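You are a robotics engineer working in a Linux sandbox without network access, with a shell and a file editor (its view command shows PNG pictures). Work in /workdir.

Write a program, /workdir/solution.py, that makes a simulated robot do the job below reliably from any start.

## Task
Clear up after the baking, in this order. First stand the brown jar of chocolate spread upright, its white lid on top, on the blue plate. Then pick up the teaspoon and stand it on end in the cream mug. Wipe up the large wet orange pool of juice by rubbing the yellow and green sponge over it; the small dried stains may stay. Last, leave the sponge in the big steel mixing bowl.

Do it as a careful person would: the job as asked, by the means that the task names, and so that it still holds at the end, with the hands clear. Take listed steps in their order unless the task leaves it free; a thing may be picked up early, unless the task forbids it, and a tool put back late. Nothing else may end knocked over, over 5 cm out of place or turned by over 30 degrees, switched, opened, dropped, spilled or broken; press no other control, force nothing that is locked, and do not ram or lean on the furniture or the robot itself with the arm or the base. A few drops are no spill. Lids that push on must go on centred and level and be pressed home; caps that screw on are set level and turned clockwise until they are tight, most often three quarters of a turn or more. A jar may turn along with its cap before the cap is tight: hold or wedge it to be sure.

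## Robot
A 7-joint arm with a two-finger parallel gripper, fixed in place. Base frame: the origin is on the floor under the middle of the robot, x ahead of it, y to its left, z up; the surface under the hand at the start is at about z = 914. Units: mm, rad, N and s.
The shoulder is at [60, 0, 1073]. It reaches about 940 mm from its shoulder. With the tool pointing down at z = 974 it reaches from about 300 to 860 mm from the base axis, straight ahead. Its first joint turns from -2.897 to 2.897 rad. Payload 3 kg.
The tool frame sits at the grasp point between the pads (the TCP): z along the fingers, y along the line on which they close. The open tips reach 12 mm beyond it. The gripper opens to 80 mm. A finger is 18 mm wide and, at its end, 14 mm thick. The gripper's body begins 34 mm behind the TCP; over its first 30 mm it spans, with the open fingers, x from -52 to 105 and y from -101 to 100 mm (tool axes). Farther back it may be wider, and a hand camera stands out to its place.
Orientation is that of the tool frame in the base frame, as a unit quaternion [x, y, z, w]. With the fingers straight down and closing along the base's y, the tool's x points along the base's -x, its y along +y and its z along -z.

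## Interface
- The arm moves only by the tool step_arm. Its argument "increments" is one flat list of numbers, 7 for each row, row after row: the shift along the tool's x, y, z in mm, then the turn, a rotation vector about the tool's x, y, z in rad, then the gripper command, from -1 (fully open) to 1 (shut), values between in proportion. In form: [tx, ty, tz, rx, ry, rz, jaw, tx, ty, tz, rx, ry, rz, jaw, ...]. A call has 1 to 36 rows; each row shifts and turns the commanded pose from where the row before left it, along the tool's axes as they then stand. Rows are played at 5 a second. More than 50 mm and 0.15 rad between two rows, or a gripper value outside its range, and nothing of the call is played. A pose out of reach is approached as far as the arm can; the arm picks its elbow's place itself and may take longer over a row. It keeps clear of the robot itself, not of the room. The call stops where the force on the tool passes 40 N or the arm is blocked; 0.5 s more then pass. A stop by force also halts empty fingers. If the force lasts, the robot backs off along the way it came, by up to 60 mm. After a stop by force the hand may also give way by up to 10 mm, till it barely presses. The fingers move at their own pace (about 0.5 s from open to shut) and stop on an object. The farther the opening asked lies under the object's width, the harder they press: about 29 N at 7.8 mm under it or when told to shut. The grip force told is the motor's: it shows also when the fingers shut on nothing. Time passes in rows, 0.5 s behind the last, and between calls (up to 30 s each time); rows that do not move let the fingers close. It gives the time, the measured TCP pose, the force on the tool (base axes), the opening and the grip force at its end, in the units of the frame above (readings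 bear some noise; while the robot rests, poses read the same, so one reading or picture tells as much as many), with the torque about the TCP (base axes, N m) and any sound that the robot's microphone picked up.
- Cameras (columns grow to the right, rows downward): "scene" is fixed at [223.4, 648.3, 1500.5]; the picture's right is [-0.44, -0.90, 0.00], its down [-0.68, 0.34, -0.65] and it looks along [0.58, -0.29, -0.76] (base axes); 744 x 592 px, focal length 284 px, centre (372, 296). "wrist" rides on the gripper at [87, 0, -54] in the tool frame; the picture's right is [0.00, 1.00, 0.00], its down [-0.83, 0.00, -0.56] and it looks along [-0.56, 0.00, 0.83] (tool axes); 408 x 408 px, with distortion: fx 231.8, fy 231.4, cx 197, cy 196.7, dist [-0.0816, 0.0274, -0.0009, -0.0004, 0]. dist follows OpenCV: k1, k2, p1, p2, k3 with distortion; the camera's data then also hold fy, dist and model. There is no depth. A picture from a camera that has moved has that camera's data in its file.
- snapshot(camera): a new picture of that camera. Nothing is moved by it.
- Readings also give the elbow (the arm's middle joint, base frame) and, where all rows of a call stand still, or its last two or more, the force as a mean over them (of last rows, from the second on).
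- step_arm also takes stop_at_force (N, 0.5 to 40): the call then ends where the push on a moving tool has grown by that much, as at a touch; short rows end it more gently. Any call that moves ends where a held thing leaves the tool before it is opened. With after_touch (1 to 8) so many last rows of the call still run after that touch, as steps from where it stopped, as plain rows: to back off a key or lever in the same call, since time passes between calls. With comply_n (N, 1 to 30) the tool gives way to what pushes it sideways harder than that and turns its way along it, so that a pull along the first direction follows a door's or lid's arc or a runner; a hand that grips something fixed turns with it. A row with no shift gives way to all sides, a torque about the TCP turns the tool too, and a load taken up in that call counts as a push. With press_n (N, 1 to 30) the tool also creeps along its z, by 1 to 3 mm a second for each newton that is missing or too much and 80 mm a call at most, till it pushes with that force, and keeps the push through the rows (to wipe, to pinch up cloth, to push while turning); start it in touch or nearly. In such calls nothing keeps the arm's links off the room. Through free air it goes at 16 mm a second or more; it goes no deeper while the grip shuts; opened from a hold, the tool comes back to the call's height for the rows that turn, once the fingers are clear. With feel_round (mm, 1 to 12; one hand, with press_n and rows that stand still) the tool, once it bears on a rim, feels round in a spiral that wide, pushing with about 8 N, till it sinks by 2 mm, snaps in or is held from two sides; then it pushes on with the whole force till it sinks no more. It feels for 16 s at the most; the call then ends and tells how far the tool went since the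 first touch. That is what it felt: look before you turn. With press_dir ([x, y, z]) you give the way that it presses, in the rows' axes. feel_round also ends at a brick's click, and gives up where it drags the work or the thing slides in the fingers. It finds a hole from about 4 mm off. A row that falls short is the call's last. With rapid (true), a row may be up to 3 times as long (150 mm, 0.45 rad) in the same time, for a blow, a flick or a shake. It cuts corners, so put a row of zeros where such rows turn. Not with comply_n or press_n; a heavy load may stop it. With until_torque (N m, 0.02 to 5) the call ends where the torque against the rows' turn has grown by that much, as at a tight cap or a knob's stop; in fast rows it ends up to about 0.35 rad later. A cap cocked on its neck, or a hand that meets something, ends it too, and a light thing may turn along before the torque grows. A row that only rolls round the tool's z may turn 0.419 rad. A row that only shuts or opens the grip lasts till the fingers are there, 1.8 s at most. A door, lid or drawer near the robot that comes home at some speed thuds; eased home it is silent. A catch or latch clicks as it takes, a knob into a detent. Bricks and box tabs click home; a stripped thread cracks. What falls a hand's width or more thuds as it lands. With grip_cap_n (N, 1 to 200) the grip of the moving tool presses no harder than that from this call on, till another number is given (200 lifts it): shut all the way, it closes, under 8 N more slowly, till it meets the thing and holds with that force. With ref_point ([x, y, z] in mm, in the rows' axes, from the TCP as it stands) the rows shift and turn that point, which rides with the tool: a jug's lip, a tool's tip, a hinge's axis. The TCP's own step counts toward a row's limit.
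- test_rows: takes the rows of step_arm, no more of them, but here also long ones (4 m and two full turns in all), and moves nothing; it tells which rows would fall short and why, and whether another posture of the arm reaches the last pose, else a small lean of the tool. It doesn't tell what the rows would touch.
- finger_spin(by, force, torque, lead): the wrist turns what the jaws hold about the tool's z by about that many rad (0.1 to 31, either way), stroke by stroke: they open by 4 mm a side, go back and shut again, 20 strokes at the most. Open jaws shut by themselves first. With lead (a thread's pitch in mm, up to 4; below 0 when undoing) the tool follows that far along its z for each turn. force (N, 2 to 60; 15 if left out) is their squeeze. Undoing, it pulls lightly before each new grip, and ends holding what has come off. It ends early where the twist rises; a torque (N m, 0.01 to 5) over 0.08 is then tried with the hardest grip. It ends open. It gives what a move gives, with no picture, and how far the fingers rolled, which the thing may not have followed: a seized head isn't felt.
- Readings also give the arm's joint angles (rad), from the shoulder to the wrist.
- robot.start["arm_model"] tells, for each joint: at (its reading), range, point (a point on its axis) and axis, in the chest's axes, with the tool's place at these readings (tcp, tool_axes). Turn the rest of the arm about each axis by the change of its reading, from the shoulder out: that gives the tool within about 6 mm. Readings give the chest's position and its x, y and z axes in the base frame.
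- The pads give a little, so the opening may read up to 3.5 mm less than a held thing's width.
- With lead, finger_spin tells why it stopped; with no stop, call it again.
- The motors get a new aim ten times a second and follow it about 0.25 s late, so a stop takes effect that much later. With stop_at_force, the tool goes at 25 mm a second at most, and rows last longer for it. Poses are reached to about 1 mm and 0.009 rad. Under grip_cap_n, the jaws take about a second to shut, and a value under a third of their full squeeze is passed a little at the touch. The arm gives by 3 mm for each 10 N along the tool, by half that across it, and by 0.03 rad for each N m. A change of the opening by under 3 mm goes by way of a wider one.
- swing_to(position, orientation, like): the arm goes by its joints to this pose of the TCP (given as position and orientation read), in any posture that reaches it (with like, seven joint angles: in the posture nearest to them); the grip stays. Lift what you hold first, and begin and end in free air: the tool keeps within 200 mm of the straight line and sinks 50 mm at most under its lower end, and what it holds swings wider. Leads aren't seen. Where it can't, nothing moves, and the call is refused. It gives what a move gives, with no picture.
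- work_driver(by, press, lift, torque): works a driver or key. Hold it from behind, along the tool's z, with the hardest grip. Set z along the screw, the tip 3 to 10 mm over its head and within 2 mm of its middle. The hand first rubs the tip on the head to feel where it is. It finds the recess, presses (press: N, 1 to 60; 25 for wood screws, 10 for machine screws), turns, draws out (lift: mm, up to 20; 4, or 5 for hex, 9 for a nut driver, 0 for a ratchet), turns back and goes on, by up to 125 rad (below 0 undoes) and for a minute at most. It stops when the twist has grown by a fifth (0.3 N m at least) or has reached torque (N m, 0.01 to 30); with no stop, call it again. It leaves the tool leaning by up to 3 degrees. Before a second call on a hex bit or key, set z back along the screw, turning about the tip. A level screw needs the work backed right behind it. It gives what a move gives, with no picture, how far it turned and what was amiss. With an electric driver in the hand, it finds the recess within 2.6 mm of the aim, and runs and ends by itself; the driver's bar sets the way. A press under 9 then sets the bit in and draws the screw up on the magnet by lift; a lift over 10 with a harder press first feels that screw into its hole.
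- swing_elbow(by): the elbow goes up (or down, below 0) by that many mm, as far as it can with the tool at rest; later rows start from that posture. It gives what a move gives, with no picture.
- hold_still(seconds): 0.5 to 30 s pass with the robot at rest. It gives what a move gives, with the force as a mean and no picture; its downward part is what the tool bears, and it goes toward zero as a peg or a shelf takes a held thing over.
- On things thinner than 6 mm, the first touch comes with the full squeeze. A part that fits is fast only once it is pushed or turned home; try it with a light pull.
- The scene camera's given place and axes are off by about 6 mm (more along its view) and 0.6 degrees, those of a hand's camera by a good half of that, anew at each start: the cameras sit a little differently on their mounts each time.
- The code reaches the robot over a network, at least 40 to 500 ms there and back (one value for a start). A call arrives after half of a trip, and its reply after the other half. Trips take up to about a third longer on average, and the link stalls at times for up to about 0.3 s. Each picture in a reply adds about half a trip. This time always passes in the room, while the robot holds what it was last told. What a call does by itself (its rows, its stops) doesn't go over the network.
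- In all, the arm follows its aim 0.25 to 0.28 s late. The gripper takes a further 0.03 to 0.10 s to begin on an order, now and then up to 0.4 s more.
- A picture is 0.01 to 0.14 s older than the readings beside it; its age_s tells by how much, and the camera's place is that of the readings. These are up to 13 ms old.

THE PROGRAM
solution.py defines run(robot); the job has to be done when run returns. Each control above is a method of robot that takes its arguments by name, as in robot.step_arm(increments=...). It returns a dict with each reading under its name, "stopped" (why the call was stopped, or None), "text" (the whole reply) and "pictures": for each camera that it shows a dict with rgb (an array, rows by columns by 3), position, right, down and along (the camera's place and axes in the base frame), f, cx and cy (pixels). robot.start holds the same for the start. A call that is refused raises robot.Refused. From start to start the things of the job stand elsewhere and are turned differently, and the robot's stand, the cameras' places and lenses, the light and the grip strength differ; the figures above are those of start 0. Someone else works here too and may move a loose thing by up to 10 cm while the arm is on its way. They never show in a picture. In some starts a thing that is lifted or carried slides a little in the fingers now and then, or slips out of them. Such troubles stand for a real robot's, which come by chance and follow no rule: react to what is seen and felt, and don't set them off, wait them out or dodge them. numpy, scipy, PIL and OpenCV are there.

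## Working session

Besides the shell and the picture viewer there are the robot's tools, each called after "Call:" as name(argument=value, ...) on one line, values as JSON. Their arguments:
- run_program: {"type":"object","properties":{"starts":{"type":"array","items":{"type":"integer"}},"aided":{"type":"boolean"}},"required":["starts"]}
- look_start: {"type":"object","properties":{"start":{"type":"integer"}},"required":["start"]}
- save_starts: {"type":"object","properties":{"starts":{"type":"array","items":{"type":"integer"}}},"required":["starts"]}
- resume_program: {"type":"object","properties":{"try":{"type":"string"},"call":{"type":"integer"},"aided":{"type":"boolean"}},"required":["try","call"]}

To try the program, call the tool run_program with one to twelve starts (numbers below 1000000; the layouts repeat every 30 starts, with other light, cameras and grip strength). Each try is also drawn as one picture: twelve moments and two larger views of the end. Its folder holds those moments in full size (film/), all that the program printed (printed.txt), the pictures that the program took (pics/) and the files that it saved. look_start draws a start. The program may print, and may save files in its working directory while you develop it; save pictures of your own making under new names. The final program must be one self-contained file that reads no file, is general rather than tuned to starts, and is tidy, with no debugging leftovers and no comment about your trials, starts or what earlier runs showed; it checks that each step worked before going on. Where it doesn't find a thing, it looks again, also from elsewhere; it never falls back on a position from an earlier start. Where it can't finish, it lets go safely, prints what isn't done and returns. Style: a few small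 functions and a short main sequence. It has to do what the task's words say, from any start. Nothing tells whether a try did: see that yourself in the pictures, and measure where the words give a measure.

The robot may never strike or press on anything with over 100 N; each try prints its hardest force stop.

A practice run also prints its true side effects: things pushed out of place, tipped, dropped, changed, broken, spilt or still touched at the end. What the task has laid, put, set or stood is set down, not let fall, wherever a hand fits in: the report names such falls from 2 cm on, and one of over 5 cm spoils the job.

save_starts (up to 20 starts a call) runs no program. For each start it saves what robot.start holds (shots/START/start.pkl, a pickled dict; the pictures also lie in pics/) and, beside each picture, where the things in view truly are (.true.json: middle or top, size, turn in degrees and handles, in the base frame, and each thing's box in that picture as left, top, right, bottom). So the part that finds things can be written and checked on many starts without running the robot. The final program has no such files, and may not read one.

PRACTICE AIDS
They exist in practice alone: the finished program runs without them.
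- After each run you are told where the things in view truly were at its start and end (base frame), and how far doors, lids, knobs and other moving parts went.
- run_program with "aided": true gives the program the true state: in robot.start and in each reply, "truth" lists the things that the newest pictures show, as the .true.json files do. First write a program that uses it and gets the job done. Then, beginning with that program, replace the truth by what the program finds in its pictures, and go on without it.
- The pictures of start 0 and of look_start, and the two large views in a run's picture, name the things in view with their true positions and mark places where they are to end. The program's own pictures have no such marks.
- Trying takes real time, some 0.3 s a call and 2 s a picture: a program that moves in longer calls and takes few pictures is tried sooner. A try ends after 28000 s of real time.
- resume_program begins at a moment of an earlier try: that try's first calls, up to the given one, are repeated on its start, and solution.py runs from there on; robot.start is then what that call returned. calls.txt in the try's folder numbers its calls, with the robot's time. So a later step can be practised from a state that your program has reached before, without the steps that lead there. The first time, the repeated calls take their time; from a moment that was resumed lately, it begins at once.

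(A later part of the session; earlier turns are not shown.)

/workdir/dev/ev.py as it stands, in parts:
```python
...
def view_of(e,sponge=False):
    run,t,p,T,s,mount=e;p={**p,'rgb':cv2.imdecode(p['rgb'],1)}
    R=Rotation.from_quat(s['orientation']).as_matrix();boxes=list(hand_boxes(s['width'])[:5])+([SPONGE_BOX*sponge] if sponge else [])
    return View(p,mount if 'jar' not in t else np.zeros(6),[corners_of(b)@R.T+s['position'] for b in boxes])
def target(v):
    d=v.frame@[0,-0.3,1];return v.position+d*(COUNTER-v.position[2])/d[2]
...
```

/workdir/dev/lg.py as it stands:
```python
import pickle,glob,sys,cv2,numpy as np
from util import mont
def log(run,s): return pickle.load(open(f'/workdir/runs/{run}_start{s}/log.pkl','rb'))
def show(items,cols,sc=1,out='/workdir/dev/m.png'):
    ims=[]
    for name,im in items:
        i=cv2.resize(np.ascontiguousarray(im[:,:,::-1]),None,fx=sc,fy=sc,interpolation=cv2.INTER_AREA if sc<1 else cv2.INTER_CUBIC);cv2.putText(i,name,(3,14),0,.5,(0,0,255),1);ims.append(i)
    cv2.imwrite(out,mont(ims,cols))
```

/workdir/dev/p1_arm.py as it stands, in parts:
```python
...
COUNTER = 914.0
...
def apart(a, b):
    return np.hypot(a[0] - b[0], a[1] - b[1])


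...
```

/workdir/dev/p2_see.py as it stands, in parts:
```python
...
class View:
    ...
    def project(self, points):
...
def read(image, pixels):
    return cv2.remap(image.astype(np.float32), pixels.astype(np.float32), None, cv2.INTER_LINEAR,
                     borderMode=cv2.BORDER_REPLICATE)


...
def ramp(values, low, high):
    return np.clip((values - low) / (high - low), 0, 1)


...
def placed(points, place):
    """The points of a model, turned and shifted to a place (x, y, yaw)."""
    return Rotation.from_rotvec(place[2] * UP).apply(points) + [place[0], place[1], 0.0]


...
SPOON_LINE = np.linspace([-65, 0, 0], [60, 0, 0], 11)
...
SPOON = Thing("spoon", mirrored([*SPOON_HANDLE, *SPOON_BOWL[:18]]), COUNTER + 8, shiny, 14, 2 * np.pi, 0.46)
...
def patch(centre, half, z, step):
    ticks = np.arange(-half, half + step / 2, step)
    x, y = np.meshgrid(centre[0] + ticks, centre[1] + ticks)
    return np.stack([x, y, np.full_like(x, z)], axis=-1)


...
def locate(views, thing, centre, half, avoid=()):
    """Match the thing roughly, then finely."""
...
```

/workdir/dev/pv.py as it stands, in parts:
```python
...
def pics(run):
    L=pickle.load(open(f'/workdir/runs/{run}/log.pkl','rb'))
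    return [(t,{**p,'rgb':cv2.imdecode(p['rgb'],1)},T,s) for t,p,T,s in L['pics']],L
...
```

```bash
cd /workdir && cat dev/p4_job.py
```

```text
# ---------------------------------------------------------------- the job

SWEEP = ((380, 325, -0.22), (520, 315, -0.18), (450, 355, 0), (520, 315, 0.18), (380, 325, 0.22))  # reach, rise, turn
SEEN_FROM_AFAR = ("jar", "bowl", "plate", "sponge")


class Kitchen:
    """The arm, its cameras and what they have shown so far."""

    def __init__(self, robot):
        self.robot, self.arm = robot, Arm(robot)
        self.mount = np.zeros(6)
        self.places, self.clutter, self.spots, self.border, self.pool = {}, None, None, None, None
        self.way_back, self.failed_grips, self.spoon_at_mug = None, [], False
        self.sides = cycle((0, 100, -100, 40, 140, -60))

    def look(self, *held):
        """A view from the hand; what is hidden by the fingers, or by boxes that they hold, is masked."""
        position, frame = self.arm.measured()
        in_front = [corners_of(box) @ frame.T + position for box in (*hand_boxes(self.arm.state["width"])[:5], *held)]
        return View(self.robot.snapshot(camera="wrist")["pictures"]["wrist"], self.mount, in_front)

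    def sweep(self, outward, lean=-0.1):
        """Five views of the counter in one direction from the shoulder, and the middle of what they show."""
        views = []
        for reach, rise, turn in SWEEP:
            self.arm.travel(pose_at(SHOULDER + reach * heading(outward + turn), COUNTER + rise, None, lean))
            views.append(self.look())
        return views, SHOULDER + (600 - 400 * lean) * heading(outward)

    def see(self, thing, views, near, half=140):
        """The thing's place if the views show it near the point, else None."""
        place, score = locate(views, thing, near, half, self.lookalikes(thing))
        if score < thing.least:
            return None
        self.places[thing.name] = place
        return place

    def lookalikes(self, thing):
        """The places of what could be mistaken for the thing."""
        return [self.places["jar"]] if thing.name == "mug" else []

    def guesses(self, thing):
        """Where the thing may be: where it was, then where the scene camera and sweeps of the hand show it."""
        tried, outward = self.lookalikes(thing), bearing(self.arm.pose)
        if thing.name in self.places:
            yield self.places[thing.name]
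        directions = sorted((-0.9, -0.3, 0.3, 0.9, 1.5), key=lambda direction: abs(direction - outward))
        for direction, lean in product([np.clip(outward, -1.2, 1.55), *directions[1:]], (None, -0.1, 0.35)):
            if lean is not None:
                views, centre = self.sweep(direction, lean)
                place, score = locate(views, thing, centre, 400, tried)
            elif thing.name in SEEN_FROM_AFAR:
                view = View(self.robot.snapshot(camera="scene")["pictures"]["scene"])
                place, score = locate([view], thing, SHOULDER + [300, 0, 0], 800, tried)
            else:
                continue
            if score > 0.85 * thing.least:
                tried.append(place)
                yield place

    def find(self, thing, aside=0.0):
        """Look down on the thing; gives its place and that view."""
        for guess in self.guesses(thing):
            for _ in range(2):
                self.arm.travel(overlook(guess, aside))
                view = self.look()
                place = self.see(thing, [view], guess, 75)
                if place is None:
                    break
                if apart(place, guess) < 50:
                    return place, view
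                guess = place
        raise Trouble(f"the {thing.name} is nowhere to be seen")

    def survey(self):
        """Look over the work place, for the things and for the clutter between them."""
        sponge = self.find(SPONGE)[0]
        views, centre = self.sweep(bearing(0.65 * sponge + 0.35 * self.places.get("bowl", sponge)))
        for thing in (SPOON, MUG, POOL):
            self.see(thing._replace(least=0.85 * thing.least), views, centre, 400)
        for thing in (MUG, POOL, BOWL):
            if thing.name not in self.places or thing is MUG:
                self.find(thing)
        points = standing_points(views, centre)
        known = sponge_gaps(sponge, points) < np.where(points[:, 2] > SPONGE.z + 4, 12, 34)
        for name, radius in (("mug", MUG_RADIUS + 24), ("bowl", BOWL_RADIUS + 24)):
            known |= apart(points.T, self.places[name]) < radius
        self.clutter = points[~known]
        self.spots, self.border = bare_counter(views, centre, self.places.get("spoon"))

    def obstacles(self, for_spoon, handle=MUG_HANDLE):
        """Points on all that the hand must keep clear of, in its work with the spoon or else with the sponge.

        The mug's handle is taken to stand out to every side, this far from the mug's middle.
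        """
        places = self.places
        points = [self.clutter, wall(places["bowl"], BOWL_RADIUS + 1, BOWL_RIM, 55),
                  wall(places["plate"], PLATE_RADIUS, PLATE_RIM), wall(places["jar"], LID_RADIUS + 5, JAR.z + 2),
                  wall(places["mug"], MUG_RADIUS, MUG_RIM), wall(places["mug"], handle, MUG_RIM - 15)]
        if for_spoon:
            points += [wall(end, 35, SPONGE.z) for end in placed([[-17, 0, 0], [17, 0, 0]], places["sponge"])]
        else:
            points.append(wall(places["mug"], MUG_RADIUS + 18, MUG_RIM + 45, 0))
        return np.vstack(points)

    def reach_for(self, thing, place, grips):
        """Come down to just over the thing by the best grip that has not failed before, and give that grip.

        The hand looks twice on its way whether the thing still lies there.
        """
        arm = self.arm
        if not grips:
            raise Trouble(f"there is no room to grip the {thing.name}")
        grip = min(grips, key=lambda grip: sum(alike(grip.way[-1], pose) for pose in self.failed_grips))
        self.failed_grips.append(grip.way[-1])
        arm.grip(grip.opening)
        arm.travel(grip.way[0])
        seen, score = locate([self.look()], thing, place, 60)
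        if score < 0.75 * thing.least or apart(seen, place) > 15 or abs(np.sin(seen[2] - place[2])) > 0.15:
            raise Trouble(f"the {thing.name} is not where it was")
        across = heading(place[2] + np.pi / 2)
        way = [shifted(pose, (seen - place) @ across * across) for pose in grip.way]
        self.way_back = way[::-1]
        if any(arm.feel(pose, 6) for pose in way[1:-1]):
            raise Trouble(f"the hand met something over the {thing.name}")
        if match([self.look()], thing, seen, 8, seen[2] + np.array([-0.05, 0, 0.05]), 1.5)[1] < 0.45 * thing.least:
            raise Trouble(f"the {thing.name} is no longer under the hand")
        return grip._replace(way=way)

    def lift(self):
        """Lift what has just been gripped."""
        self.failed_grips = self.failed_grips[:-1]
        self.arm.retrace(self.way_back)

    def let_go(self):
        """Put what the hand holds back where it was taken, and get the hand clear."""
        arm = self.arm
        if arm.holds():
            if apart(arm.pose, self.way_back[0]) > 10 or arm.pose[2] > self.way_back[-1][2]:
                arm.travel(self.way_back[-1])
            any(arm.feel(pose, 4) for pose in self.way_back[::-1] if pose[2] < arm.pose[2])
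            arm.release(max(SPOON_OPENING, 4 * arm.state["width"]))
        else:
            arm.release(max(30, arm.state["width"]))
        if self.way_back and apart(arm.pose, self.way_back[0]) < 60:
            arm.retrace(self.way_back)


def grip_jar(kitchen):
    """Take the jar by its lid. The looks from three sides also show how the hand's camera sits."""
    arm, views = kitchen.arm, []
    arm.grip(80)
    place, view = kitchen.find(JAR)
    kitchen.see(BOWL, [view], place)
    for rise, twist in ((170, 0.0), (120, 1.5), (80, np.pi)):
        arm.move(pose_at(place, JAR.z + rise, bearing(place) + np.pi + twist))
        views.append(kitchen.look())
    lid, mount, agreed = fit_lid(views, np.r_[place[:2], JAR.z], kitchen.mount, 1.0)
    if agreed > 0.6:
        kitchen.mount = mount
        arm.move(jar_pose(lid, lid[2] + 45))
        lid, _, agreed = fit_lid([kitchen.look()], lid, mount, 0.01)
    if agreed <= 0.6:
        raise Trouble("the jar's lid did not show clearly")
    kitchen.way_back = [jar_pose(lid, z) for z in (lid[2] - JAR_GRIP, lid[2] + 30, TRAVEL_Z + 3)]
    arm.move(jar_pose(lid, lid[2] + 24))
    if arm.feel(kitchen.way_back[0], 8):
        raise Trouble("a finger met the jar's lid")
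    if not 66 < arm.grip(0) < 78:
        raise Trouble("the fingers did not get the jar's lid")
    arm.retrace(kitchen.way_back)


def carry_jar(kitchen, plate, standing):
    """Bring the jar to just over the middle of the plate, following the plate if it has been moved."""
    arm = kitchen.arm
    for _ in range(4):
        arm.move(*arc(arm.pose, jar_pose(plate, arm.pose[2]), 30), jar_pose(plate, standing + 60), step=30)
        seen = kitchen.see(PLATE, [kitchen.look()], plate)
        if seen is not None and apart(seen, plate) < 20:
            arm.move(jar_pose(seen, standing + 25), step=20)
            seen = kitchen.see(PLATE, [kitchen.look()], plate)
            if seen is not None and apart(seen, arm.pose) < 12:
                return
        arm.move(jar_pose(arm.pose, TRAVEL_Z + 3))
        if seen is None:
            break
        plate = seen
    raise Trouble("the plate is not seen under the jar")


def stand_jar_on_plate(kitchen):
    arm, standing = kitchen.arm, PLATE_FLOOR + JAR_HEIGHT - JAR_GRIP
    plate = kitchen.find(PLATE)[0]
    grip_jar(kitchen)
    carry_jar(kitchen, plate, standing)
    spot = arm.pose
    if not arm.feel(jar_pose(spot, standing - 10), 4, 3) or not arm.holds():
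        raise Trouble("the jar did not touch down on the plate")
    arm.grip(80)
    arm.move(shifted(arm.pose, 50 * UP), shifted(arm.pose, 140 * UP - 50 * heading(bearing(spot))))
    views = [kitchen.look()]
    jar, plate = (kitchen.see(thing, views, spot) for thing in (JAR, PLATE))
    if jar is None or plate is None or apart(jar, plate) > 25:
        raise Trouble("the jar is not seen in the middle of the plate")


def held_spoon(arm, views, tip, axis):
    """The spoon's tip and axis in the tool's axes, as the views show them."""
    sides = (0,) if arm.state["width"] > 4.2 else (1, -1)
    tip, axis, score = max((fit_held_spoon(views, *arm.measured(), tip, axis, side) for side in sides),
                           key=lambda fit: fit[2])
    if score < 0.38:
        raise Trouble("the spoon does not lie well in the fingers")
    return tip, axis


def grip_spoon(kitchen):
    """Pick the spoon up; gives the grip, and whether it can stand the spoon in the mug."""
    arm = kitchen.arm
    spoon, view = kitchen.find(SPOON)
    del kitchen.places["spoon"]
    kitchen.spoon_at_mug = False
    kitchen.see(SPONGE, [view], kitchen.places["sponge"])
    mug, points = kitchen.places["mug"], kitchen.obstacles(True)
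    direct = grips_to_stand(spoon, mug, points)
    grips = direct or grips_to_shift(spoon, mug, points)
    grip = kitchen.reach_for(SPOON, spoon, grips or grips_to_shift(spoon, mug, kitchen.obstacles(True, MUG_RADIUS)))
    if not arm.touch_down(grip.way[-1]):
        raise Trouble("the fingertips did not touch down beside the spoon")
    for opening in np.arange(grip.opening - 10, 10, -10):
        arm.grip(opening)
    if not 1 < arm.grip(0, grip_cap_n=22) < 11 or arm.state["grasp_force"] < 7:
        arm.release(grip.opening)
        raise Trouble("the fingers did not get the spoon's handle")
    kitchen.lift()
    return grip, bool(direct)


def shift_spoon(kitchen, grip):
    """Lay the spoon down where there is room for a better grip."""
    arm = kitchen.arm
    way = way_to_lay_spoon(grip, kitchen.spots, kitchen.border, kitchen.places["mug"], kitchen.obstacles(True))
    arm.travel(way[0])
    spot = kitchen.places["spoon"] = way[-1][:3] + axes(way[-1]) @ (grip.tip - grip.axis * SPOON_LENGTH / 2)
    if not any(arm.feel(pose, 6) for pose in way[1:-1]) and not arm.feel(shifted(way[-1], -5 * UP), 3, 1.5):
        kitchen.spots = kitchen.spots[apart(kitchen.spots.T, spot) > 60]
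        arm.retrace(way[::-1])
        raise Trouble("the spoon did not touch down on the counter")
    arm.release(SPOON_OPENING)
    arm.retrace(way[::-1])


def lower_spoon(kitchen, tip, axis):
    """Lower the spoon's tip to the floor of the mug; False if the mug or the spoon was not where expected."""
    arm = kitchen.arm
    mug, view = kitchen.find(MUG, 100)
    tip, axis = held_spoon(arm, [view], tip, axis)
    kitchen.spoon_at_mug = True
    for _ in range(3):
        merit, (over, pose) = spoon_stands(mug, tip, axis, kitchen.obstacles(True, MUG_RADIUS))[0]
        if merit < -8:
            raise Trouble("there is no room to stand the spoon in the mug")
        arm.move(shifted(over, 30 * UP - 30 * heading(bearing(mug))))
        views = [kitchen.look()]
        arm.move(over)
        planned, (tip, axis) = tip, held_spoon(arm, views + [kitchen.look()], tip, axis)
        if np.linalg.norm(tip - planned) < 8:
            break
    if not arm.feel((over + pose) / 2, 2.5):
        seen = match([kitchen.look()], MUG._replace(depth=0), mug, 12, [0.0], 1.5)[1] > 0.55 * MUG.least
        if seen and arm.feel(shifted(pose, -20 * UP), 2.5, 3) and arm.holds() and arm.pose[2] < pose[2] + 18:
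            return True
    arm.move(over, step=20)
    return False


def spoon_in_mug(kitchen):
    """Whether the spoon was last had at the mug, and two looks from different sides show its handle there."""
    if not kitchen.spoon_at_mug:
        return False
    views = [kitchen.find(MUG, next(kitchen.sides))[1] for _ in range(2)]
    return handle_score(views, kitchen.places["mug"]) > 0.3


def stand_spoon_in_mug(kitchen):
    arm = kitchen.arm
    if kitchen.clutter is None:
        kitchen.survey()
    elif spoon_in_mug(kitchen):
        return
    grip, direct = grip_spoon(kitchen)
    if not direct:
        shift_spoon(kitchen, grip)
        grip, direct = grip_spoon(kitchen)
    if not direct or not any(lower_spoon(kitchen, grip.tip, grip.axis) for _ in range(3)):
        raise Trouble("the spoon did not go into the mug")
    arm.grip(30)
    arm.move(shifted(arm.pose, -70 * axes(arm.pose)[:, 2]), step=15)
    arm.move(shifted(arm.pose, 60 * UP))
    if not spoon_in_mug(kitchen):
        raise Trouble("the spoon's handle is not seen over the mug")


def rub(arm, lanes, z, points):
    """Come down on the first point of the lanes, to a touch at about this height, and press along them."""
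    start = pose_at(lanes[0], z + 70, roomiest_yaw(lanes, z, points))
    arm.travel(start)
    if arm.feel(shifted(start, -55 * UP), 5) or not arm.feel(shifted(start, -88 * UP), 4, 3):
        raise Trouble("the touch did not come at the sponge's height")
    corners = [np.r_[lane[:2], arm.pose[2:]] for lane in lanes]
    rubbed = arm.follow([pose for a, b in zip(corners, corners[1:]) for pose in line(a, b, 15)], press_n=6)
    arm.move(shifted(arm.pose, 60 * UP), step=20)
    if not rubbed:
        raise Trouble("the rubbing was broken off")


def hold_sponge(kitchen):
    """Pick the sponge up; from a tight place the fingertips first draw it out by its back."""
    arm = kitchen.arm
    if arm.holds():
        return
    for _ in range(3):
        sponge, points = kitchen.find(SPONGE)[0], kitchen.obstacles(False)
        grips = sponge_grips(sponge, points)
        if grips and grips[0].room >= ENOUGH_ROOM:
            break
        arm.grip(16)
        kitchen.places["sponge"] = sponge + sponge_shift(sponge, kitchen.places["pool"], points)
        rub(arm, np.linspace(sponge, kitchen.places["sponge"], 4), SPONGE.z + 10, points)
    grip = kitchen.reach_for(SPONGE, sponge, grips)
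    arm.feel(grip.way[-1], 5)
    arm.grip(0, grip_cap_n=11)
    kitchen.lift()
    if not arm.holds():
        raise Trouble("the fingers did not get the sponge")


def wipe_pool(kitchen):
    arm = kitchen.arm
    if kitchen.pool is None:
        place, view = kitchen.find(POOL)
        spots = wet_spots(view, place)
        if len(spots) < 500:
            raise Trouble("the pool's outline did not show clearly")
        kitchen.pool = spots
    hold_sponge(kitchen)
    for crosswise in (False, True):
        rub(arm, wiping_lanes(kitchen.pool, crosswise), COUNTER + 20, kitchen.obstacles(False))
    centre = kitchen.pool.mean(axis=0)
    arm.travel(overlook(centre + 50 * heading(bearing(centre))))
    grid = patch(centre, 100, COUNTER, 2.0)
    around = cKDTree(kitchen.pool).query(grid)[0] < 15
    if 4 * np.sum(around & (from_above([kitchen.look(1.35 * SPONGE_BOX)], orange, grid)[0] > 0.5)) > 60:
        raise Trouble("some juice is left")


def leave_sponge_in_bowl(kitchen):
    arm = kitchen.arm
    hold_sponge(kitchen)
    bowl = kitchen.find(BOWL)[0]
    arm.move(pose_at(bowl, BOWL_RIM + 110))
    if match([kitchen.look()], BOWL, bowl, 12, [0.0], 2.0)[1] < 0.8 * BOWL.least:
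        raise Trouble("the bowl is not where it was")
    arm.move(pose_at(bowl, BOWL_RIM + 20))
    if not arm.feel(pose_at(bowl, BOWL_FLOOR + 12), 4, 4) or arm.pose[2] > BOWL_FLOOR + 45:
        arm.move(pose_at(bowl, BOWL_RIM + 60))
        raise Trouble("the sponge did not touch down on the bowl's floor")
    arm.grip(80)
    arm.move(pose_at(bowl, BOWL_RIM + 20), overlook(bowl), step=25)
    if kitchen.see(SPONGE._replace(z=BOWL_FLOOR + SPONGE_HEIGHT, least=0.35), [kitchen.look()], bowl, 60) is None:
        raise Trouble("the sponge is not seen in the bowl")


def persist(kitchen, step, tries=15):
    """Try the step till it works; after each failed try the hand lets go and gets clear."""
    for _ in range(tries):
        try:
            step(kitchen)
            return True
        except (Trouble, kitchen.robot.Refused) as trouble:
            print(f"{step.__name__}: {trouble}")
        with suppress(Trouble, kitchen.robot.Refused):
            kitchen.let_go()
    return False


def run(robot):
    kitchen = Kitchen(robot)
    steps = [stand_jar_on_plate, stand_spoon_in_mug, wipe_pool, leave_sponge_in_bowl]
    while steps and persist(kitchen, steps[0]):
        steps.pop(0)
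    print("Not done: " + ", ".join(step.__name__.replace("_", " ") for step in steps) if steps else "All done.")
```

```bash
cd /workdir && cat dev/harness.py && cat dev/t53.py && cat dev/ev.py && cat dev/util.py && cat dev/spy.sh dev/pv.py dev/ed1.py && ls runs | tail -30
```

```text
# ---- development harness (not part of the final program)
import pickle,sys,traceback
np.set_printoptions(suppress=True,precision=2)
_job=run;_F=None
def note(*a): print('   #',*a,file=_F,flush=True)
def _who(n):
    fr=sys._getframe(n);who=[]
    while fr and len(who)<6 and fr.f_code.co_name not in('persist','run','<module>'):
        if fr.f_code.co_name not in('call','follow','<genexpr>','wrapped'): who.append(fr.f_code.co_name)
        fr=fr.f_back
    return who
class Spy:
    def __init__(s,robot): s.r=robot;s.start=robot.start;s.Refused=robot.Refused;s.n=0;s.T={};s.pics=[];s.state=robot.start;s.upd(robot.start)
    def upd(s,r):
        for x in r.get('truth',[]):
            if x['name']=='side plate' and 'side plate' in s.T and apart(x['centre'],s.T['side plate']['centre'])>150: continue
            s.T[x['name']]=x
    def __getattr__(s,name):
        def call(**k):
            s.n+=1;who=_who(1)
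            try: r=getattr(s.r,name)(**k)
            except Exception as e: print(s.n,name,'REFUSED',e,'@',*who,file=_F,flush=True);raise
            s.upd(r)
            if 'position' in r:
                s.state={a:b for a,b in r.items() if a not in('truth','pictures')}
                extra=[l[:110] for l in r['text'].split('\n') if l.split(':')[0] not in('time','position','orientation','ft_force','mean force','wrist_torque','width','grasp_force','joint angles','elbow','chest position','chest axes',"joints allow a turn about the tool's z of")]
                extra=[l for l in extra if not l.startswith('stops so far')];extra=['TOUCH' if 'as much as was asked' in l else l for l in extra]
                print(s.n,name[:5],r['time'],[round(x) for x in r['position']],'F',r['ft_force'],'w',r['width'],r['grasp_force'],'q',[round(x,1) for x in r['joint angles']],*extra,'@',*who,file=_F,flush=True)
            else:
                print(s.n,name,k.get('camera',''),r['text'][:90] if name=='test_rows' else '','@',*who,file=_F,flush=True)
                for c,p in r['pictures'].items(): s.pics.append((f'{s.n} '+' '.join(who),p,dict(s.T),s.state))
            return r
        return call
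def _wrap(name,show):
    f=globals()[name]
    def wrapped(*a,**k):
        r=f(*a,**k);t=show(a,r)
        if t: note(name,t)
        return r
    globals()[name]=wrapped
def _err(n,p):
    t=_K[-1].robot.T.get({'jar':'lid','bowl':'steel mixing bowl','plate':'side plate','spoon':'teaspoon'}.get(n,n))
    if not t: return ''
    c=np.array(t['centre'])
    if n=='mug': d=(np.array(t['handles'][0])-c)*[1,1,0];c=c-19*d/np.linalg.norm(d)
    return f'err {apart(c,p):.0f}'
_wrap('locate',lambda a,r:f'{a[1].name} n={len(a[0])} {r[0]} score {r[1]:.2f} {_err(a[1].name,r[0])}')
_wrap('match',lambda a,r:None if 'locate' in _who(3)[:1] else f'{a[1].name} off {r[0][:2]-a[2][:2]} score {r[1]:.2f}')
_wrap('fit_lid',lambda a,r:f'{r[0]} {r[1][:3]} agreed {r[2]:.2f}')
_wrap('fit_held_spoon',lambda a,r:f'side {a[5]} tip {r[0]} was {a[3]} true {_tip(a[1],a[2])} score {r[2]:.2f}')
def _tip(p,R):
    t=_K[-1].robot.T.get('teaspoon')
    if t: c=np.array(t['centre']);d=c-t['handles'][0];return R.T@(c+70*d/np.linalg.norm(d)-p)
_wrap('handle_score',lambda a,r:f'score {r:.2f}')
_wrap('grips_to_stand',lambda a,r:None if 'way_to_lay_spoon' in _who(3)[:1] else f'{len(r)} {(r[0].way[-1],int(r[0].room),r[0].opening) if r else ""}')
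_wrap('grips_to_shift',lambda a,r:f'{len(r)} {(r[0].way[-1],int(r[0].room),r[0].opening) if r else ""}')
_wrap('sponge_grips',lambda a,r:None if 'merit' in _who(3)[:1] else f'{len(r)} {(r[0].way[-1],int(r[0].room)) if r else ""}')
_wrap('spoon_stands',lambda a,r:None if 'grips_to_stand' in _who(3)[:1] else f'merit {r[0][0]:.1f} {r[0][1][1]}')
_wrap('way_to_lay_spoon',lambda a,r:f'{r[-1]}')
_wrap('sponge_shift',lambda a,r:f'{r}')
_wrap('wet_spots',lambda a,r:f'area {4*len(r)}')
_K=[]
_init=Kitchen.__init__
def _kinit(s,r): _init(s,r);_K.append(s)
Kitchen.__init__=_kinit
_tinit=Trouble.__init__
def _ti(s,*a): _tinit(s,*a);note('TROUBLE',*a)
Trouble.__init__=_ti
def run(robot):
    global _F
    _F=open('spy.txt','w');robot=Spy(robot)
    try: _job(robot)
    except Exception: print(traceback.format_exc()[-700:])
    finally:
        k=_K[-1];print('t',robot.state['time'],'calls',robot.n)
        pickle.dump(dict(pics=[(t,{**p,'rgb':cv2.imencode('.png',p['rgb'])[1]},T,s) for t,p,T,s in robot.pics],mount=k.mount,places=k.places,clutter=k.clutter,pool=k.pool),open('log.pkl','wb'))
from t51 import *
def family(lo,hi,rims=(32,),aheads=(-24,-12,0,12),asides=(-14,0,14)):
    H=[]
    for angle,ahead,aside,rr in product(np.arange(0,2*np.pi,.06),aheads,asides,rims):
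        foot=MUG_FLOOR*UP+ahead*heading(angle)+aside*heading(angle+np.pi/2);rim=MUG_RIM*UP+rr*heading(angle)
        al=(rim-foot)/np.linalg.norm(rim-foot);H.append(np.linspace(rim+lo*al,foot+hi*al,20))
    return np.array(H)
F={'a':family(3,135),'d':family(3,137,(28,34),(-24,-12,0,12,22),(-24,-12,0,12,24))}
def sup(e):
    v=view_of(e);m=locate([v],MUG,true_mug(e[3]),12)[0]*[1,1,0]
    return {(k,sp):support([v],f+m,sp) for k,f in F.items() for sp in (0.8,1.5)}
E={};pos=[];neg=[]
for a,b,lab,emp in D:
    if emp is None: continue
    if a[0] not in E: E[a[0]]=(sup(emp),emp)
    for e in (a,b):
        if np.linalg.norm(e[2]['position']-emp[2]['position'])<15: (pos if lab else neg).append((sup(e),E[a[0]][0],a[0][9:]))
print('real neg',len(neg),'pos',len(pos));n0=len(neg)
for (r,(s,e)),(q,(t,f)) in product(E.items(),E.items()):
    if r<q and np.linalg.norm(e[2]['position']-f[2]['position'])<15 and int(r[9:])%30==int(q[9:])%30: neg.append((s,t,r[9:]+'/'+q[9:]))
for k in F:
  for nm,f in (('plain',lambda x,y:x[k,.8].max()),('diff',lambda x,y:(x[k,.8]-y[k,.8].clip(0)).max()),('diff2',lambda x,y:(x[k,.8]-np.maximum(y[k,.8],y[k,1.5]).clip(0)).max()),('diff3',lambda x,y:(x[k,.8]-1.5*np.maximum(y[k,.8],y[k,1.5]).clip(0)).max())):
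    p=np.array([f(x,y) for x,y,_ in pos]);n=np.array([f(x,y) for x,y,_ in neg])
    print(k,nm,'pos',np.sort(p)[:6],'real',n[:n0],'neg',len(n),np.percentile(n,[50,90,100]))
from vv import *
S=pickle.load(open('set.pkl','rb'))
def view_of(e,sponge=False):
    run,t,p,T,s,mount=e;p={**p,'rgb':cv2.imdecode(p['rgb'],1)}
    R=Rotation.from_quat(s['orientation']).as_matrix();boxes=list(hand_boxes(s['width'])[:5])+([SPONGE_BOX*sponge] if sponge else [])
    return View(p,mount if 'jar' not in t else np.zeros(6),[corners_of(b)@R.T+s['position'] for b in boxes])
def target(v):
    d=v.frame@[0,-0.3,1];return v.position+d*(COUNTER-v.position[2])/d[2]
def tru(name,T):
    try:
        return {'mug':true_mug,'spoon':true_spoon,'sponge':true_sponge,'pool':poolc,'bowl':lambda T:np.array(T['steel mixing bowl']['centre']),'jar':lambda T:np.array(T['lid']['centre']),'plate':lambda T:np.array(T['side plate']['centre'])}[name](T)
    except KeyError: return None
def scan(thing,sel=lambda e:True,half=200,near=130,**k):
    good,bad=[],[]
    for i,e in enumerate(S):
        if not sel(e): continue
        t=tru(thing.name,e[3]);v=view_of(e,**k);c=target(v)
        if t is None: continue
        if apart(t,c)<near:
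            p,sc=locate([v],thing,t,12);good.append((sc,i,apart(p,t)))
        p,sc=locate([v],thing,c,half,[t])
        if apart(p,t)>50: bad.append((sc,i,apart(p,t)))
    good.sort();bad.sort(reverse=True)
    f=lambda L:' '.join(f'{s:.2f}[{i} d{d:.0f}]' for s,i,d in L[:6])
    print(thing.name,'good',len(good),'med %.2f'%np.median([g[0] for g in good]),'p5 %.2f'%np.percentile([g[0] for g in good],5),f(good));print('   bad',len(bad),'p95 %.2f'%np.percentile([g[0] for g in bad],95),f(bad))
    return good,bad
def shot(thing,i,true=False,half=200,**k):
    e=S[i];v=view_of(e,**k);t=tru(thing.name,e[3]);p,sc=locate([v],thing,t,12) if true else locate([v],thing,target(v),half,[t])
    im=v.picture['rgb'].copy();cv2.polylines(im,[v.project(placed(thing.outline,p)+thing.z*UP).astype(np.int32)],True,(255,0,255),1)
    return f'{i} {e[0][9:]} {thing.name} {sc:.2f}',im
import json,pickle,numpy as np,cv2
def load(s): return pickle.load(open(f'/workdir/shots/{s}/start.pkl','rb'))
def truth(s):
    T={}
    for c in('scene','wrist'):
        for x in json.load(open(f'/workdir/shots/{s}/pics/000_{c}.true.json'))['things']: T.setdefault(x['name'],x)
    return T
def cframe(s):
    b=truth(s)['steel mixing bowl'];a=np.radians(b['yaw']+90)
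    R=np.array([[np.cos(a),np.sin(a),0],[-np.sin(a),np.cos(a),0],[0,0,1]]);c=np.array([*b['centre'][:2],0])
    return R,c
def ray(p,u,v):
    d=p['along']+p['right']*(u-p['cx'])/p['f']+p['down']*(v-p['cy'])/p['f'];return p['position'],d/np.linalg.norm(d)
def tri(obs):
    A=np.zeros((3,3));b=np.zeros(3);L=[]
    for s,u,v in obs:
        R,c=cframe(s);o,d=ray(load(s)['pictures']['scene'],u,v);o=R@(o-c);d=R@d
        M=np.eye(3)-np.outer(d,d);A+=M;b+=M@o;L.append((M,o))
    x=np.linalg.solve(A,b);return x.round(),[round(np.linalg.norm(M@(x-o))) for M,o in L]
def mont(ims,cols):
    h=max(i.shape[0] for i in ims);w=max(i.shape[1] for i in ims)
    rows=(len(ims)+cols-1)//cols
    o=np.zeros((rows*h,cols*w,3),np.uint8)
    for k,i in enumerate(ims): o[k//cols*h:k//cols*h+i.shape[0],k%cols*w:k%cols*w+i.shape[1]]=i
    return o
#!/bin/sh
# spy.sh run from to : compact log
sed 's/ q \[[^]]*\]//; s/ stand_[a-z_]*$//; s/ F \[[^]]*\]//; s/; the commanded pose is now the measured one//' /workdir/runs/$1/spy.txt | grep -v ' snapshot ' | awk -v a=${2:-0} -v b=${3:-9999} '{ if ($1+0>0) n=$1+0; if (n>=a && n<=b) print }' | cut -c1-170
# pv.py run calls cols scale -> m.png of the logged pictures whose call numbers are given (a-b or a,b,c)
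import sys,pickle,cv2
from lg import show
def pics(run):
    L=pickle.load(open(f'/workdir/runs/{run}/log.pkl','rb'))
    return [(t,{**p,'rgb':cv2.imdecode(p['rgb'],1)},T,s) for t,p,T,s in L['pics']],L
if __name__=='__main__':
    P,_=pics(sys.argv[1]);sel=set()
    for part in sys.argv[2].split(','):
        a,*b=part.split('-');sel|=set(range(int(a),int((b or [a])[0])+1))
    show([(t[:26],p['rgb'] if p['rgb'].shape[0]==408 else cv2.resize(p['rgb'][:,76:668],(408,408))) for t,p,T,s in P if int(t.split()[0]) in sel],int(sys.argv[3]),float(sys.argv[4]))
import re
def sub(f,a,b,n=1):
    s=open(f).read();assert s.count(a)>=1,(f,a);assert n!=1 or s.count(a)==1,(f,a,s.count(a));open(f,'w').write(s.replace(a,b))
def func(f,name,new,indent=''):
    s=open(f).read()
    m=re.search(r'^%sdef %s\(.*?(?=^\n*(?:%s)(?:def |class |# ---|[A-Z_]+ = )|\Z)'%(indent,name,(indent+'|') if indent else ''),s,re.S|re.M);assert m,name
    old=m.group(0);tail=old[len(old.rstrip('\n')):]
    open(f,'w').write(s[:m.start()]+(new.strip('\n')+tail if new else '')+s[m.end():])
025_start331
025_start332
025_start333
025_start334
025_start335
025_start336
025_start337
025_start338
025_start339
025_start340
026_start325
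026_start331
026_start341
026_start342
026_start343
026_start344
026_start345
026_start346
026_start347
026_start348
026_start349
026_start355
027_start341
027_start348
027_start349
027_start350
027_start351
027_start352
027_start353
027_start354
```

```bash
cd /workdir; cat dev/t52.py; cat dev/t51.py | head -60
```

```text
from t51 import *
import os
if not os.path.exists('hr.pkl'):
    R=[(vs,m,lab,a[0]) for vs,m,lab,a,b,emp in prep()];seen=set()
    for a,b,lab,emp in D:
        if emp is None or a[0] in seen: continue
        seen.add(a[0]);L=pickle.load(open(f'/workdir/runs/{a[0]}/log.pkl','rb'))
        c=[(a[0],t,p,T,s,L['mount']) for t,p,T,s in L['pics'] if 'sweep survey' in t][:5]
        c.sort(key=lambda e:apart(e[2]['position'],true_mug(emp[3])))
        if c:
            vs=[view_of(emp),view_of(c[0])];m=locate(vs[:1],MUG,true_mug(emp[3]),12)[0];R.append((vs,m,False,a[0]))
    # crop-free but light: keep only what support needs
    for vs,*_ in R:
        for v in vs:
            v.picture={k:x for k,x in v.picture.items() if k!='rgb'};v.glare=None
            for n in('light','red','yellow'): setattr(v,n,getattr(v,n).astype(np.float16))
    pickle.dump([([v.__dict__ for v in vs],m,l,r) for vs,m,l,r in R],open('hr.pkl','wb'))
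R=[]
for ds,m,l,r in pickle.load(open('hr.pkl','rb')):
    vs=[]
    for d in ds:
        v=View.__new__(View);v.__dict__=d
        for n in('light','red','yellow'): setattr(v,n,getattr(v,n).astype(np.float32))
        vs.append(v)
    R.append((vs,m,l,r))
def family(mug,lo,hi,rims=(32,),aheads=(-24,-12,0,12),asides=(-14,0,14)):
    H=[]
    for angle,ahead,aside,rr in product(np.arange(0,2*np.pi,.06),aheads,asides,rims):
        foot=np.r_[mug[:2],MUG_FLOOR]+ahead*heading(angle)+aside*heading(angle+np.pi/2);rim=np.r_[mug[:2],MUG_RIM]+rr*heading(angle)
        al=(rim-foot)/np.linalg.norm(rim-foot);H.append(np.linspace(rim+lo*al,foot+hi*al,20))
    return np.array(H)
def rep(name,f):
    s=np.array([f(vs,m) for vs,m,l,r in R]);l=np.array([x[2] for x in R],bool);o=np.argsort(-s*~l)[:4]
    print(name,'true',np.sort(s[l])[:7],'false',np.sort(s[~l])[::-1][:5],[R[i][3][9:] for i in o],'fmed %.2f'%np.median(s[~l]),flush=True)
if __name__=='__main__':
    print(len(R));rep('now',handle_score)
    def sc(vs,m,sp=1.0,red=np.mean,**k):
        F=family(m,**k);return red([support([v],F,sp) for v in vs],axis=0).max()
    rep('a',lambda vs,m:sc(vs,m,lo=3,hi=135))
    rep('b min',lambda vs,m:sc(vs,m,red=np.min,lo=3,hi=135))
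    rep('c rims',lambda vs,m:sc(vs,m,lo=3,hi=135,rims=(27,32,37)))
    rep('d wide',lambda vs,m:sc(vs,m,lo=3,hi=135,rims=(28,34),aheads=(-24,-12,0,12,22),asides=(-24,-12,0,12,24)))
    rep('e sharp',lambda vs,m:sc(vs,m,.7,lo=3,hi=138,rims=(28,34),aheads=(-24,-12,0,12,22),asides=(-24,-12,0,12,24)))
from ev import *
D=pickle.load(open('hd.pkl','rb'))
def prep():
    R=[]
    for a,b,lab,emp in D:
        vs=[view_of(a),view_of(b)];m=locate(vs[1:],MUG,true_mug(b[3]),12)[0];R.append((vs,m,lab,a,b,emp))
    return R
if __name__=='__main__':
    R=prep();S_=[(handle_score(vs,m),lab,a[0],a[1].split()[0],b[3],m,vs) for vs,m,lab,a,b,emp in R];S_.sort(key=lambda s:s[0]);ims=[]
    for sc,lab,run,n,T,m,vs in S_[:20]:
        x=T['teaspoon'];d=np.array(x['handles'][0])-x['centre'];rel=(np.arctan2(d[1],d[0])-bearing(m)+np.pi)%(2*np.pi)-np.pi
        print(f'{sc:.2f} {int(lab)} {run[:3]}/{run[9:]} rel {rel:.1f}',end=' | ')
        pair=[]
        for v in vs:
            c=v.project(np.r_[m[:2],1015]).astype(int);pair.append(cv2.resize(np.pad(v.picture['rgb'],((50,50),(50,50),(0,0)))[c[1]:c[1]+100,c[0]:c[0]+100],None,fx=1.3,fy=1.3))
        ims.append(cv2.putText(np.hstack(pair),f'{sc:.2f} {int(lab)} {run[9:]}',(2,12),0,.45,(255,0,255)))
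    cv2.imwrite('m.png',np.vstack([np.hstack(ims[k:k+5]) for k in range(0,20,5)])[:,:,::-1])
```

```bash
cd /workdir/dev && mkdir -p old/v5 && cp p1_arm.py p2_see.py p3_plan.py p4_job.py harness.py old/v5/ && cat vv.py | head -30 && cat > t54.py <<'E'
from ev import *
from pv import pics
def shiny2(lo,hi):
    def f(top):
        level = np.clip(160 + 100 * top.light, 0, 255).astype(np.uint8)
        ground = cv2.medianBlur(level, 2 * int(30 / top.step) + 1)
        contrast = cv2.absdiff(level, ground).astype(np.float32)
        return ramp(contrast, 5, 25) * ramp(top.red, -0.15, -0.08) * ramp(-top.yellow, -0.4, -0.25)*ramp(ground.astype(np.float32),lo,hi)
    return f
P,L=pics('027_start341')
for t,p,T,s in P:
    if 160<int(t.split()[0])<175: print(t)
print(len(S))
sel=lambda e: 'grip_spoon' in e[1] or 'survey' in e[1] or 'spoon_in_mug' in e[1]
print(sum(map(sel,S)))
E
python3 t54.py; sh spy.sh 027_start341 150 175 | cut -c1-140
```

```text
# dev helpers: load the parts, build views from logs
import sys,time,pickle
for part in ('p1_arm','p2_see','p3_plan','p4_job','aid'):
    try: exec(compile(open(f'/workdir/dev/{part}.py').read(),part,'exec'))
    except FileNotFoundError: pass
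from lg import log,show
from util import load,truth,mont
np.set_printoptions(suppress=True,linewidth=200,precision=2)
RUNS=[('004',5),('005',1)]+[('006',s) for s in (32,33,34,36,37,38,39,40,41,42)]
def mk(p,st=None,mount=np.zeros(6)):
    if p['rgb'].shape[0]!=408 and 'dist' not in p or st is None: return View(p)
    if np.linalg.norm(p['position']-st['position'])>110: return View(p)
    R=Rotation.from_quat(st['orientation']).as_matrix()
    return View(p,mount,[corners_of(b)@R.T+st['position'] for b in hand_boxes(st['width'])[:5]])
def gray(a,lo=0,hi=1): return np.repeat((np.clip((a-lo)/(hi-lo),0,1)*255).astype(np.uint8)[:,:,None],3,2)
def poolc(T):
    b=T['steel mixing bowl'];return np.r_[(np.array(b['centre'])+290*heading(np.radians(b['yaw']+180)))[:2],914]
try: MOUNT=pickle.load(open('/workdir/dev/mounts.pkl','rb'))
except: pass
def views(r,s,*tags): return [(mk(p,st,MOUNT[s]),T,st,tag) for tag,p,T,st in log(r,s) if tag in tags]
161 look sweep guesses find grip_spoon stand_spoon_in_mug
163 look sweep guesses find grip_spoon stand_spoon_in_mug
165 look sweep guesses find grip_spoon stand_spoon_in_mug
167 look sweep guesses find grip_spoon stand_spoon_in_mug
169 look find grip_spoon stand_spoon_in_mug
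172 look reach_for grip_spoon stand_spoon_in_mug
871
485
150 step_ 225.5 [480, 308, 1228] w 29.7 0.0 @ move travel sweep guesses find grip_spoon
152 step_ 227.0 [369, 326, 1270] w 29.7 0.0 @ move travel sweep guesses find grip_spoon
154 step_ 228.6 [345, 436, 1229] w 29.7 0.1 @ move travel sweep guesses find grip_spoon
156 step_ 230.3 [255, 325, 1238] w 29.7 0.1 @ move travel sweep guesses find grip_spoon
   # locate spoon n=5 [406.02 459.81   2.5 ] score 0.35 err 256
158 step_ 235.3 [440, 31, 1239] w 29.7 0.0 @ move travel sweep guesses find grip_spoon
160 step_ 237.1 [575, 62, 1229] w 29.7 0.0 @ move travel sweep guesses find grip_spoon
162 step_ 238.6 [490, 133, 1270] w 29.7 0.3 @ move travel sweep guesses find grip_spoon
164 step_ 240.2 [520, 240, 1229] w 29.7 0.0 @ move travel sweep guesses find grip_spoon
166 step_ 241.9 [390, 188, 1240] w 29.7 0.1 @ move travel sweep guesses find grip_spoon
   # locate spoon n=5 [ 582.92 -124.87    2.33] score 0.42 err 668
168 step_ 247.0 [584, -125, 1205] w 29.7 0.1 @ move travel find grip_spoon
   # locate spoon n=1 [ 586.42 -130.87    2.3 ] score 0.57 err 674
   # locate sponge n=1 [426.5 395.    0. ] score 0.00 err 2
   # grips_to_stand 0 
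   # grips_to_shift 18 (array([ 605.07, -151.75,  929.12,    3.3 ,   -0.3 ]), 4, 66.0)
170 step_ 251.3 [583, -125, 1207] w 65.4 0.0 @ grip reach_for grip_spoon
171 step_ 253.9 [605, -153, 1040] w 65.4 0.0 @ move travel reach_for grip_spoon
   # locate spoon n=1 [ 573.92 -123.37    5.4 ] score 0.46 err 668
173 step_ 256.4 [601, -154, 1009] w 65.4 0.2 @ feel reach_for grip_spoon
174 step_ 258.2 [601, -154, 979] w 65.4 0.1 @ feel reach_for grip_spoon
175 step_ 259.8 [602, -154, 954] w 65.4 0.0 @ feel reach_for grip_spoon
   # match spoon off [-1.5 -7.5] score 0.24
```

```bash
cd /workdir/dev && cat >> t54.py <<'E'
def ground(v,p):
    g=patch(p,40,COUNTER+8,2.5);return np.median(read(v.light,v.project(g)))
for t,p,T,s in P:
    if int(t.split()[0]) in (169,172):
        v=mk(p,s,L['mount'])
        print(t,ground(v,[586,-130]),[round(float(locate([v],SPOON._replace(colour=c),[586,-130],75)[1]),2) for c in (shiny,shiny2(80,105),shiny2(60,85))])
G=[]
for i,e in enumerate(S):
    if not sel(e): continue
    t=tru('spoon',e[3])
    if t is None: continue
    if e[3]['teaspoon']['centre'][2]>935: continue
    v=view_of(e);c=target(v)
    if apart(t,c)<200:
        g=patch(t,100,COUNTER+8,2.5);lv=np.clip(160+100*read(v.light,v.project(g)),0,255).astype(np.uint8);m=cv2.medianBlur(lv,25)
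        pts=placed(SPOON_LINE,t)[:,:2];ij=((pts-g[0,0,:2])/2.5).round().astype(int)
        G.append((np.percentile(m[ij[:,1],ij[:,0]],30),i,e[0]))
G.sort();print(len(G),G[:12],np.median([g[0] for g in G]))
E
python3 t54.py | tail -4; python3 pv.py 027_start341 169,172 2 1.0
```

```text
485
169 look find grip_spoon stand_spoon_in_mug -0.7262254 [0.58, 0.47, 0.58]
172 look reach_for grip_spoon stand_spoon_in_mug -0.72107774 [0.49, 0.51, 0.5]
214 [(np.float64(117.0), 600, '014_start132'), (np.float64(117.0), 610, '014_start132'), (np.float64(124.0), 836, '014_start140'), (np.float64(125.0), 833, '014_start140'), (np.float64(125.0), 840, '014_start140'), (np.float64(125.0), 846, '014_start140'), (np.float64(126.0), 835, '014_start140'), (np.float64(128.0), 849, '014_start140'), (np.float64(129.0), 564, '014_start131'), (np.float64(130.0), 717, '014_start136'), (np.float64(132.0), 288, '013_start122'), (np.float64(132.0), 289, '013_start122')] 150.0
```

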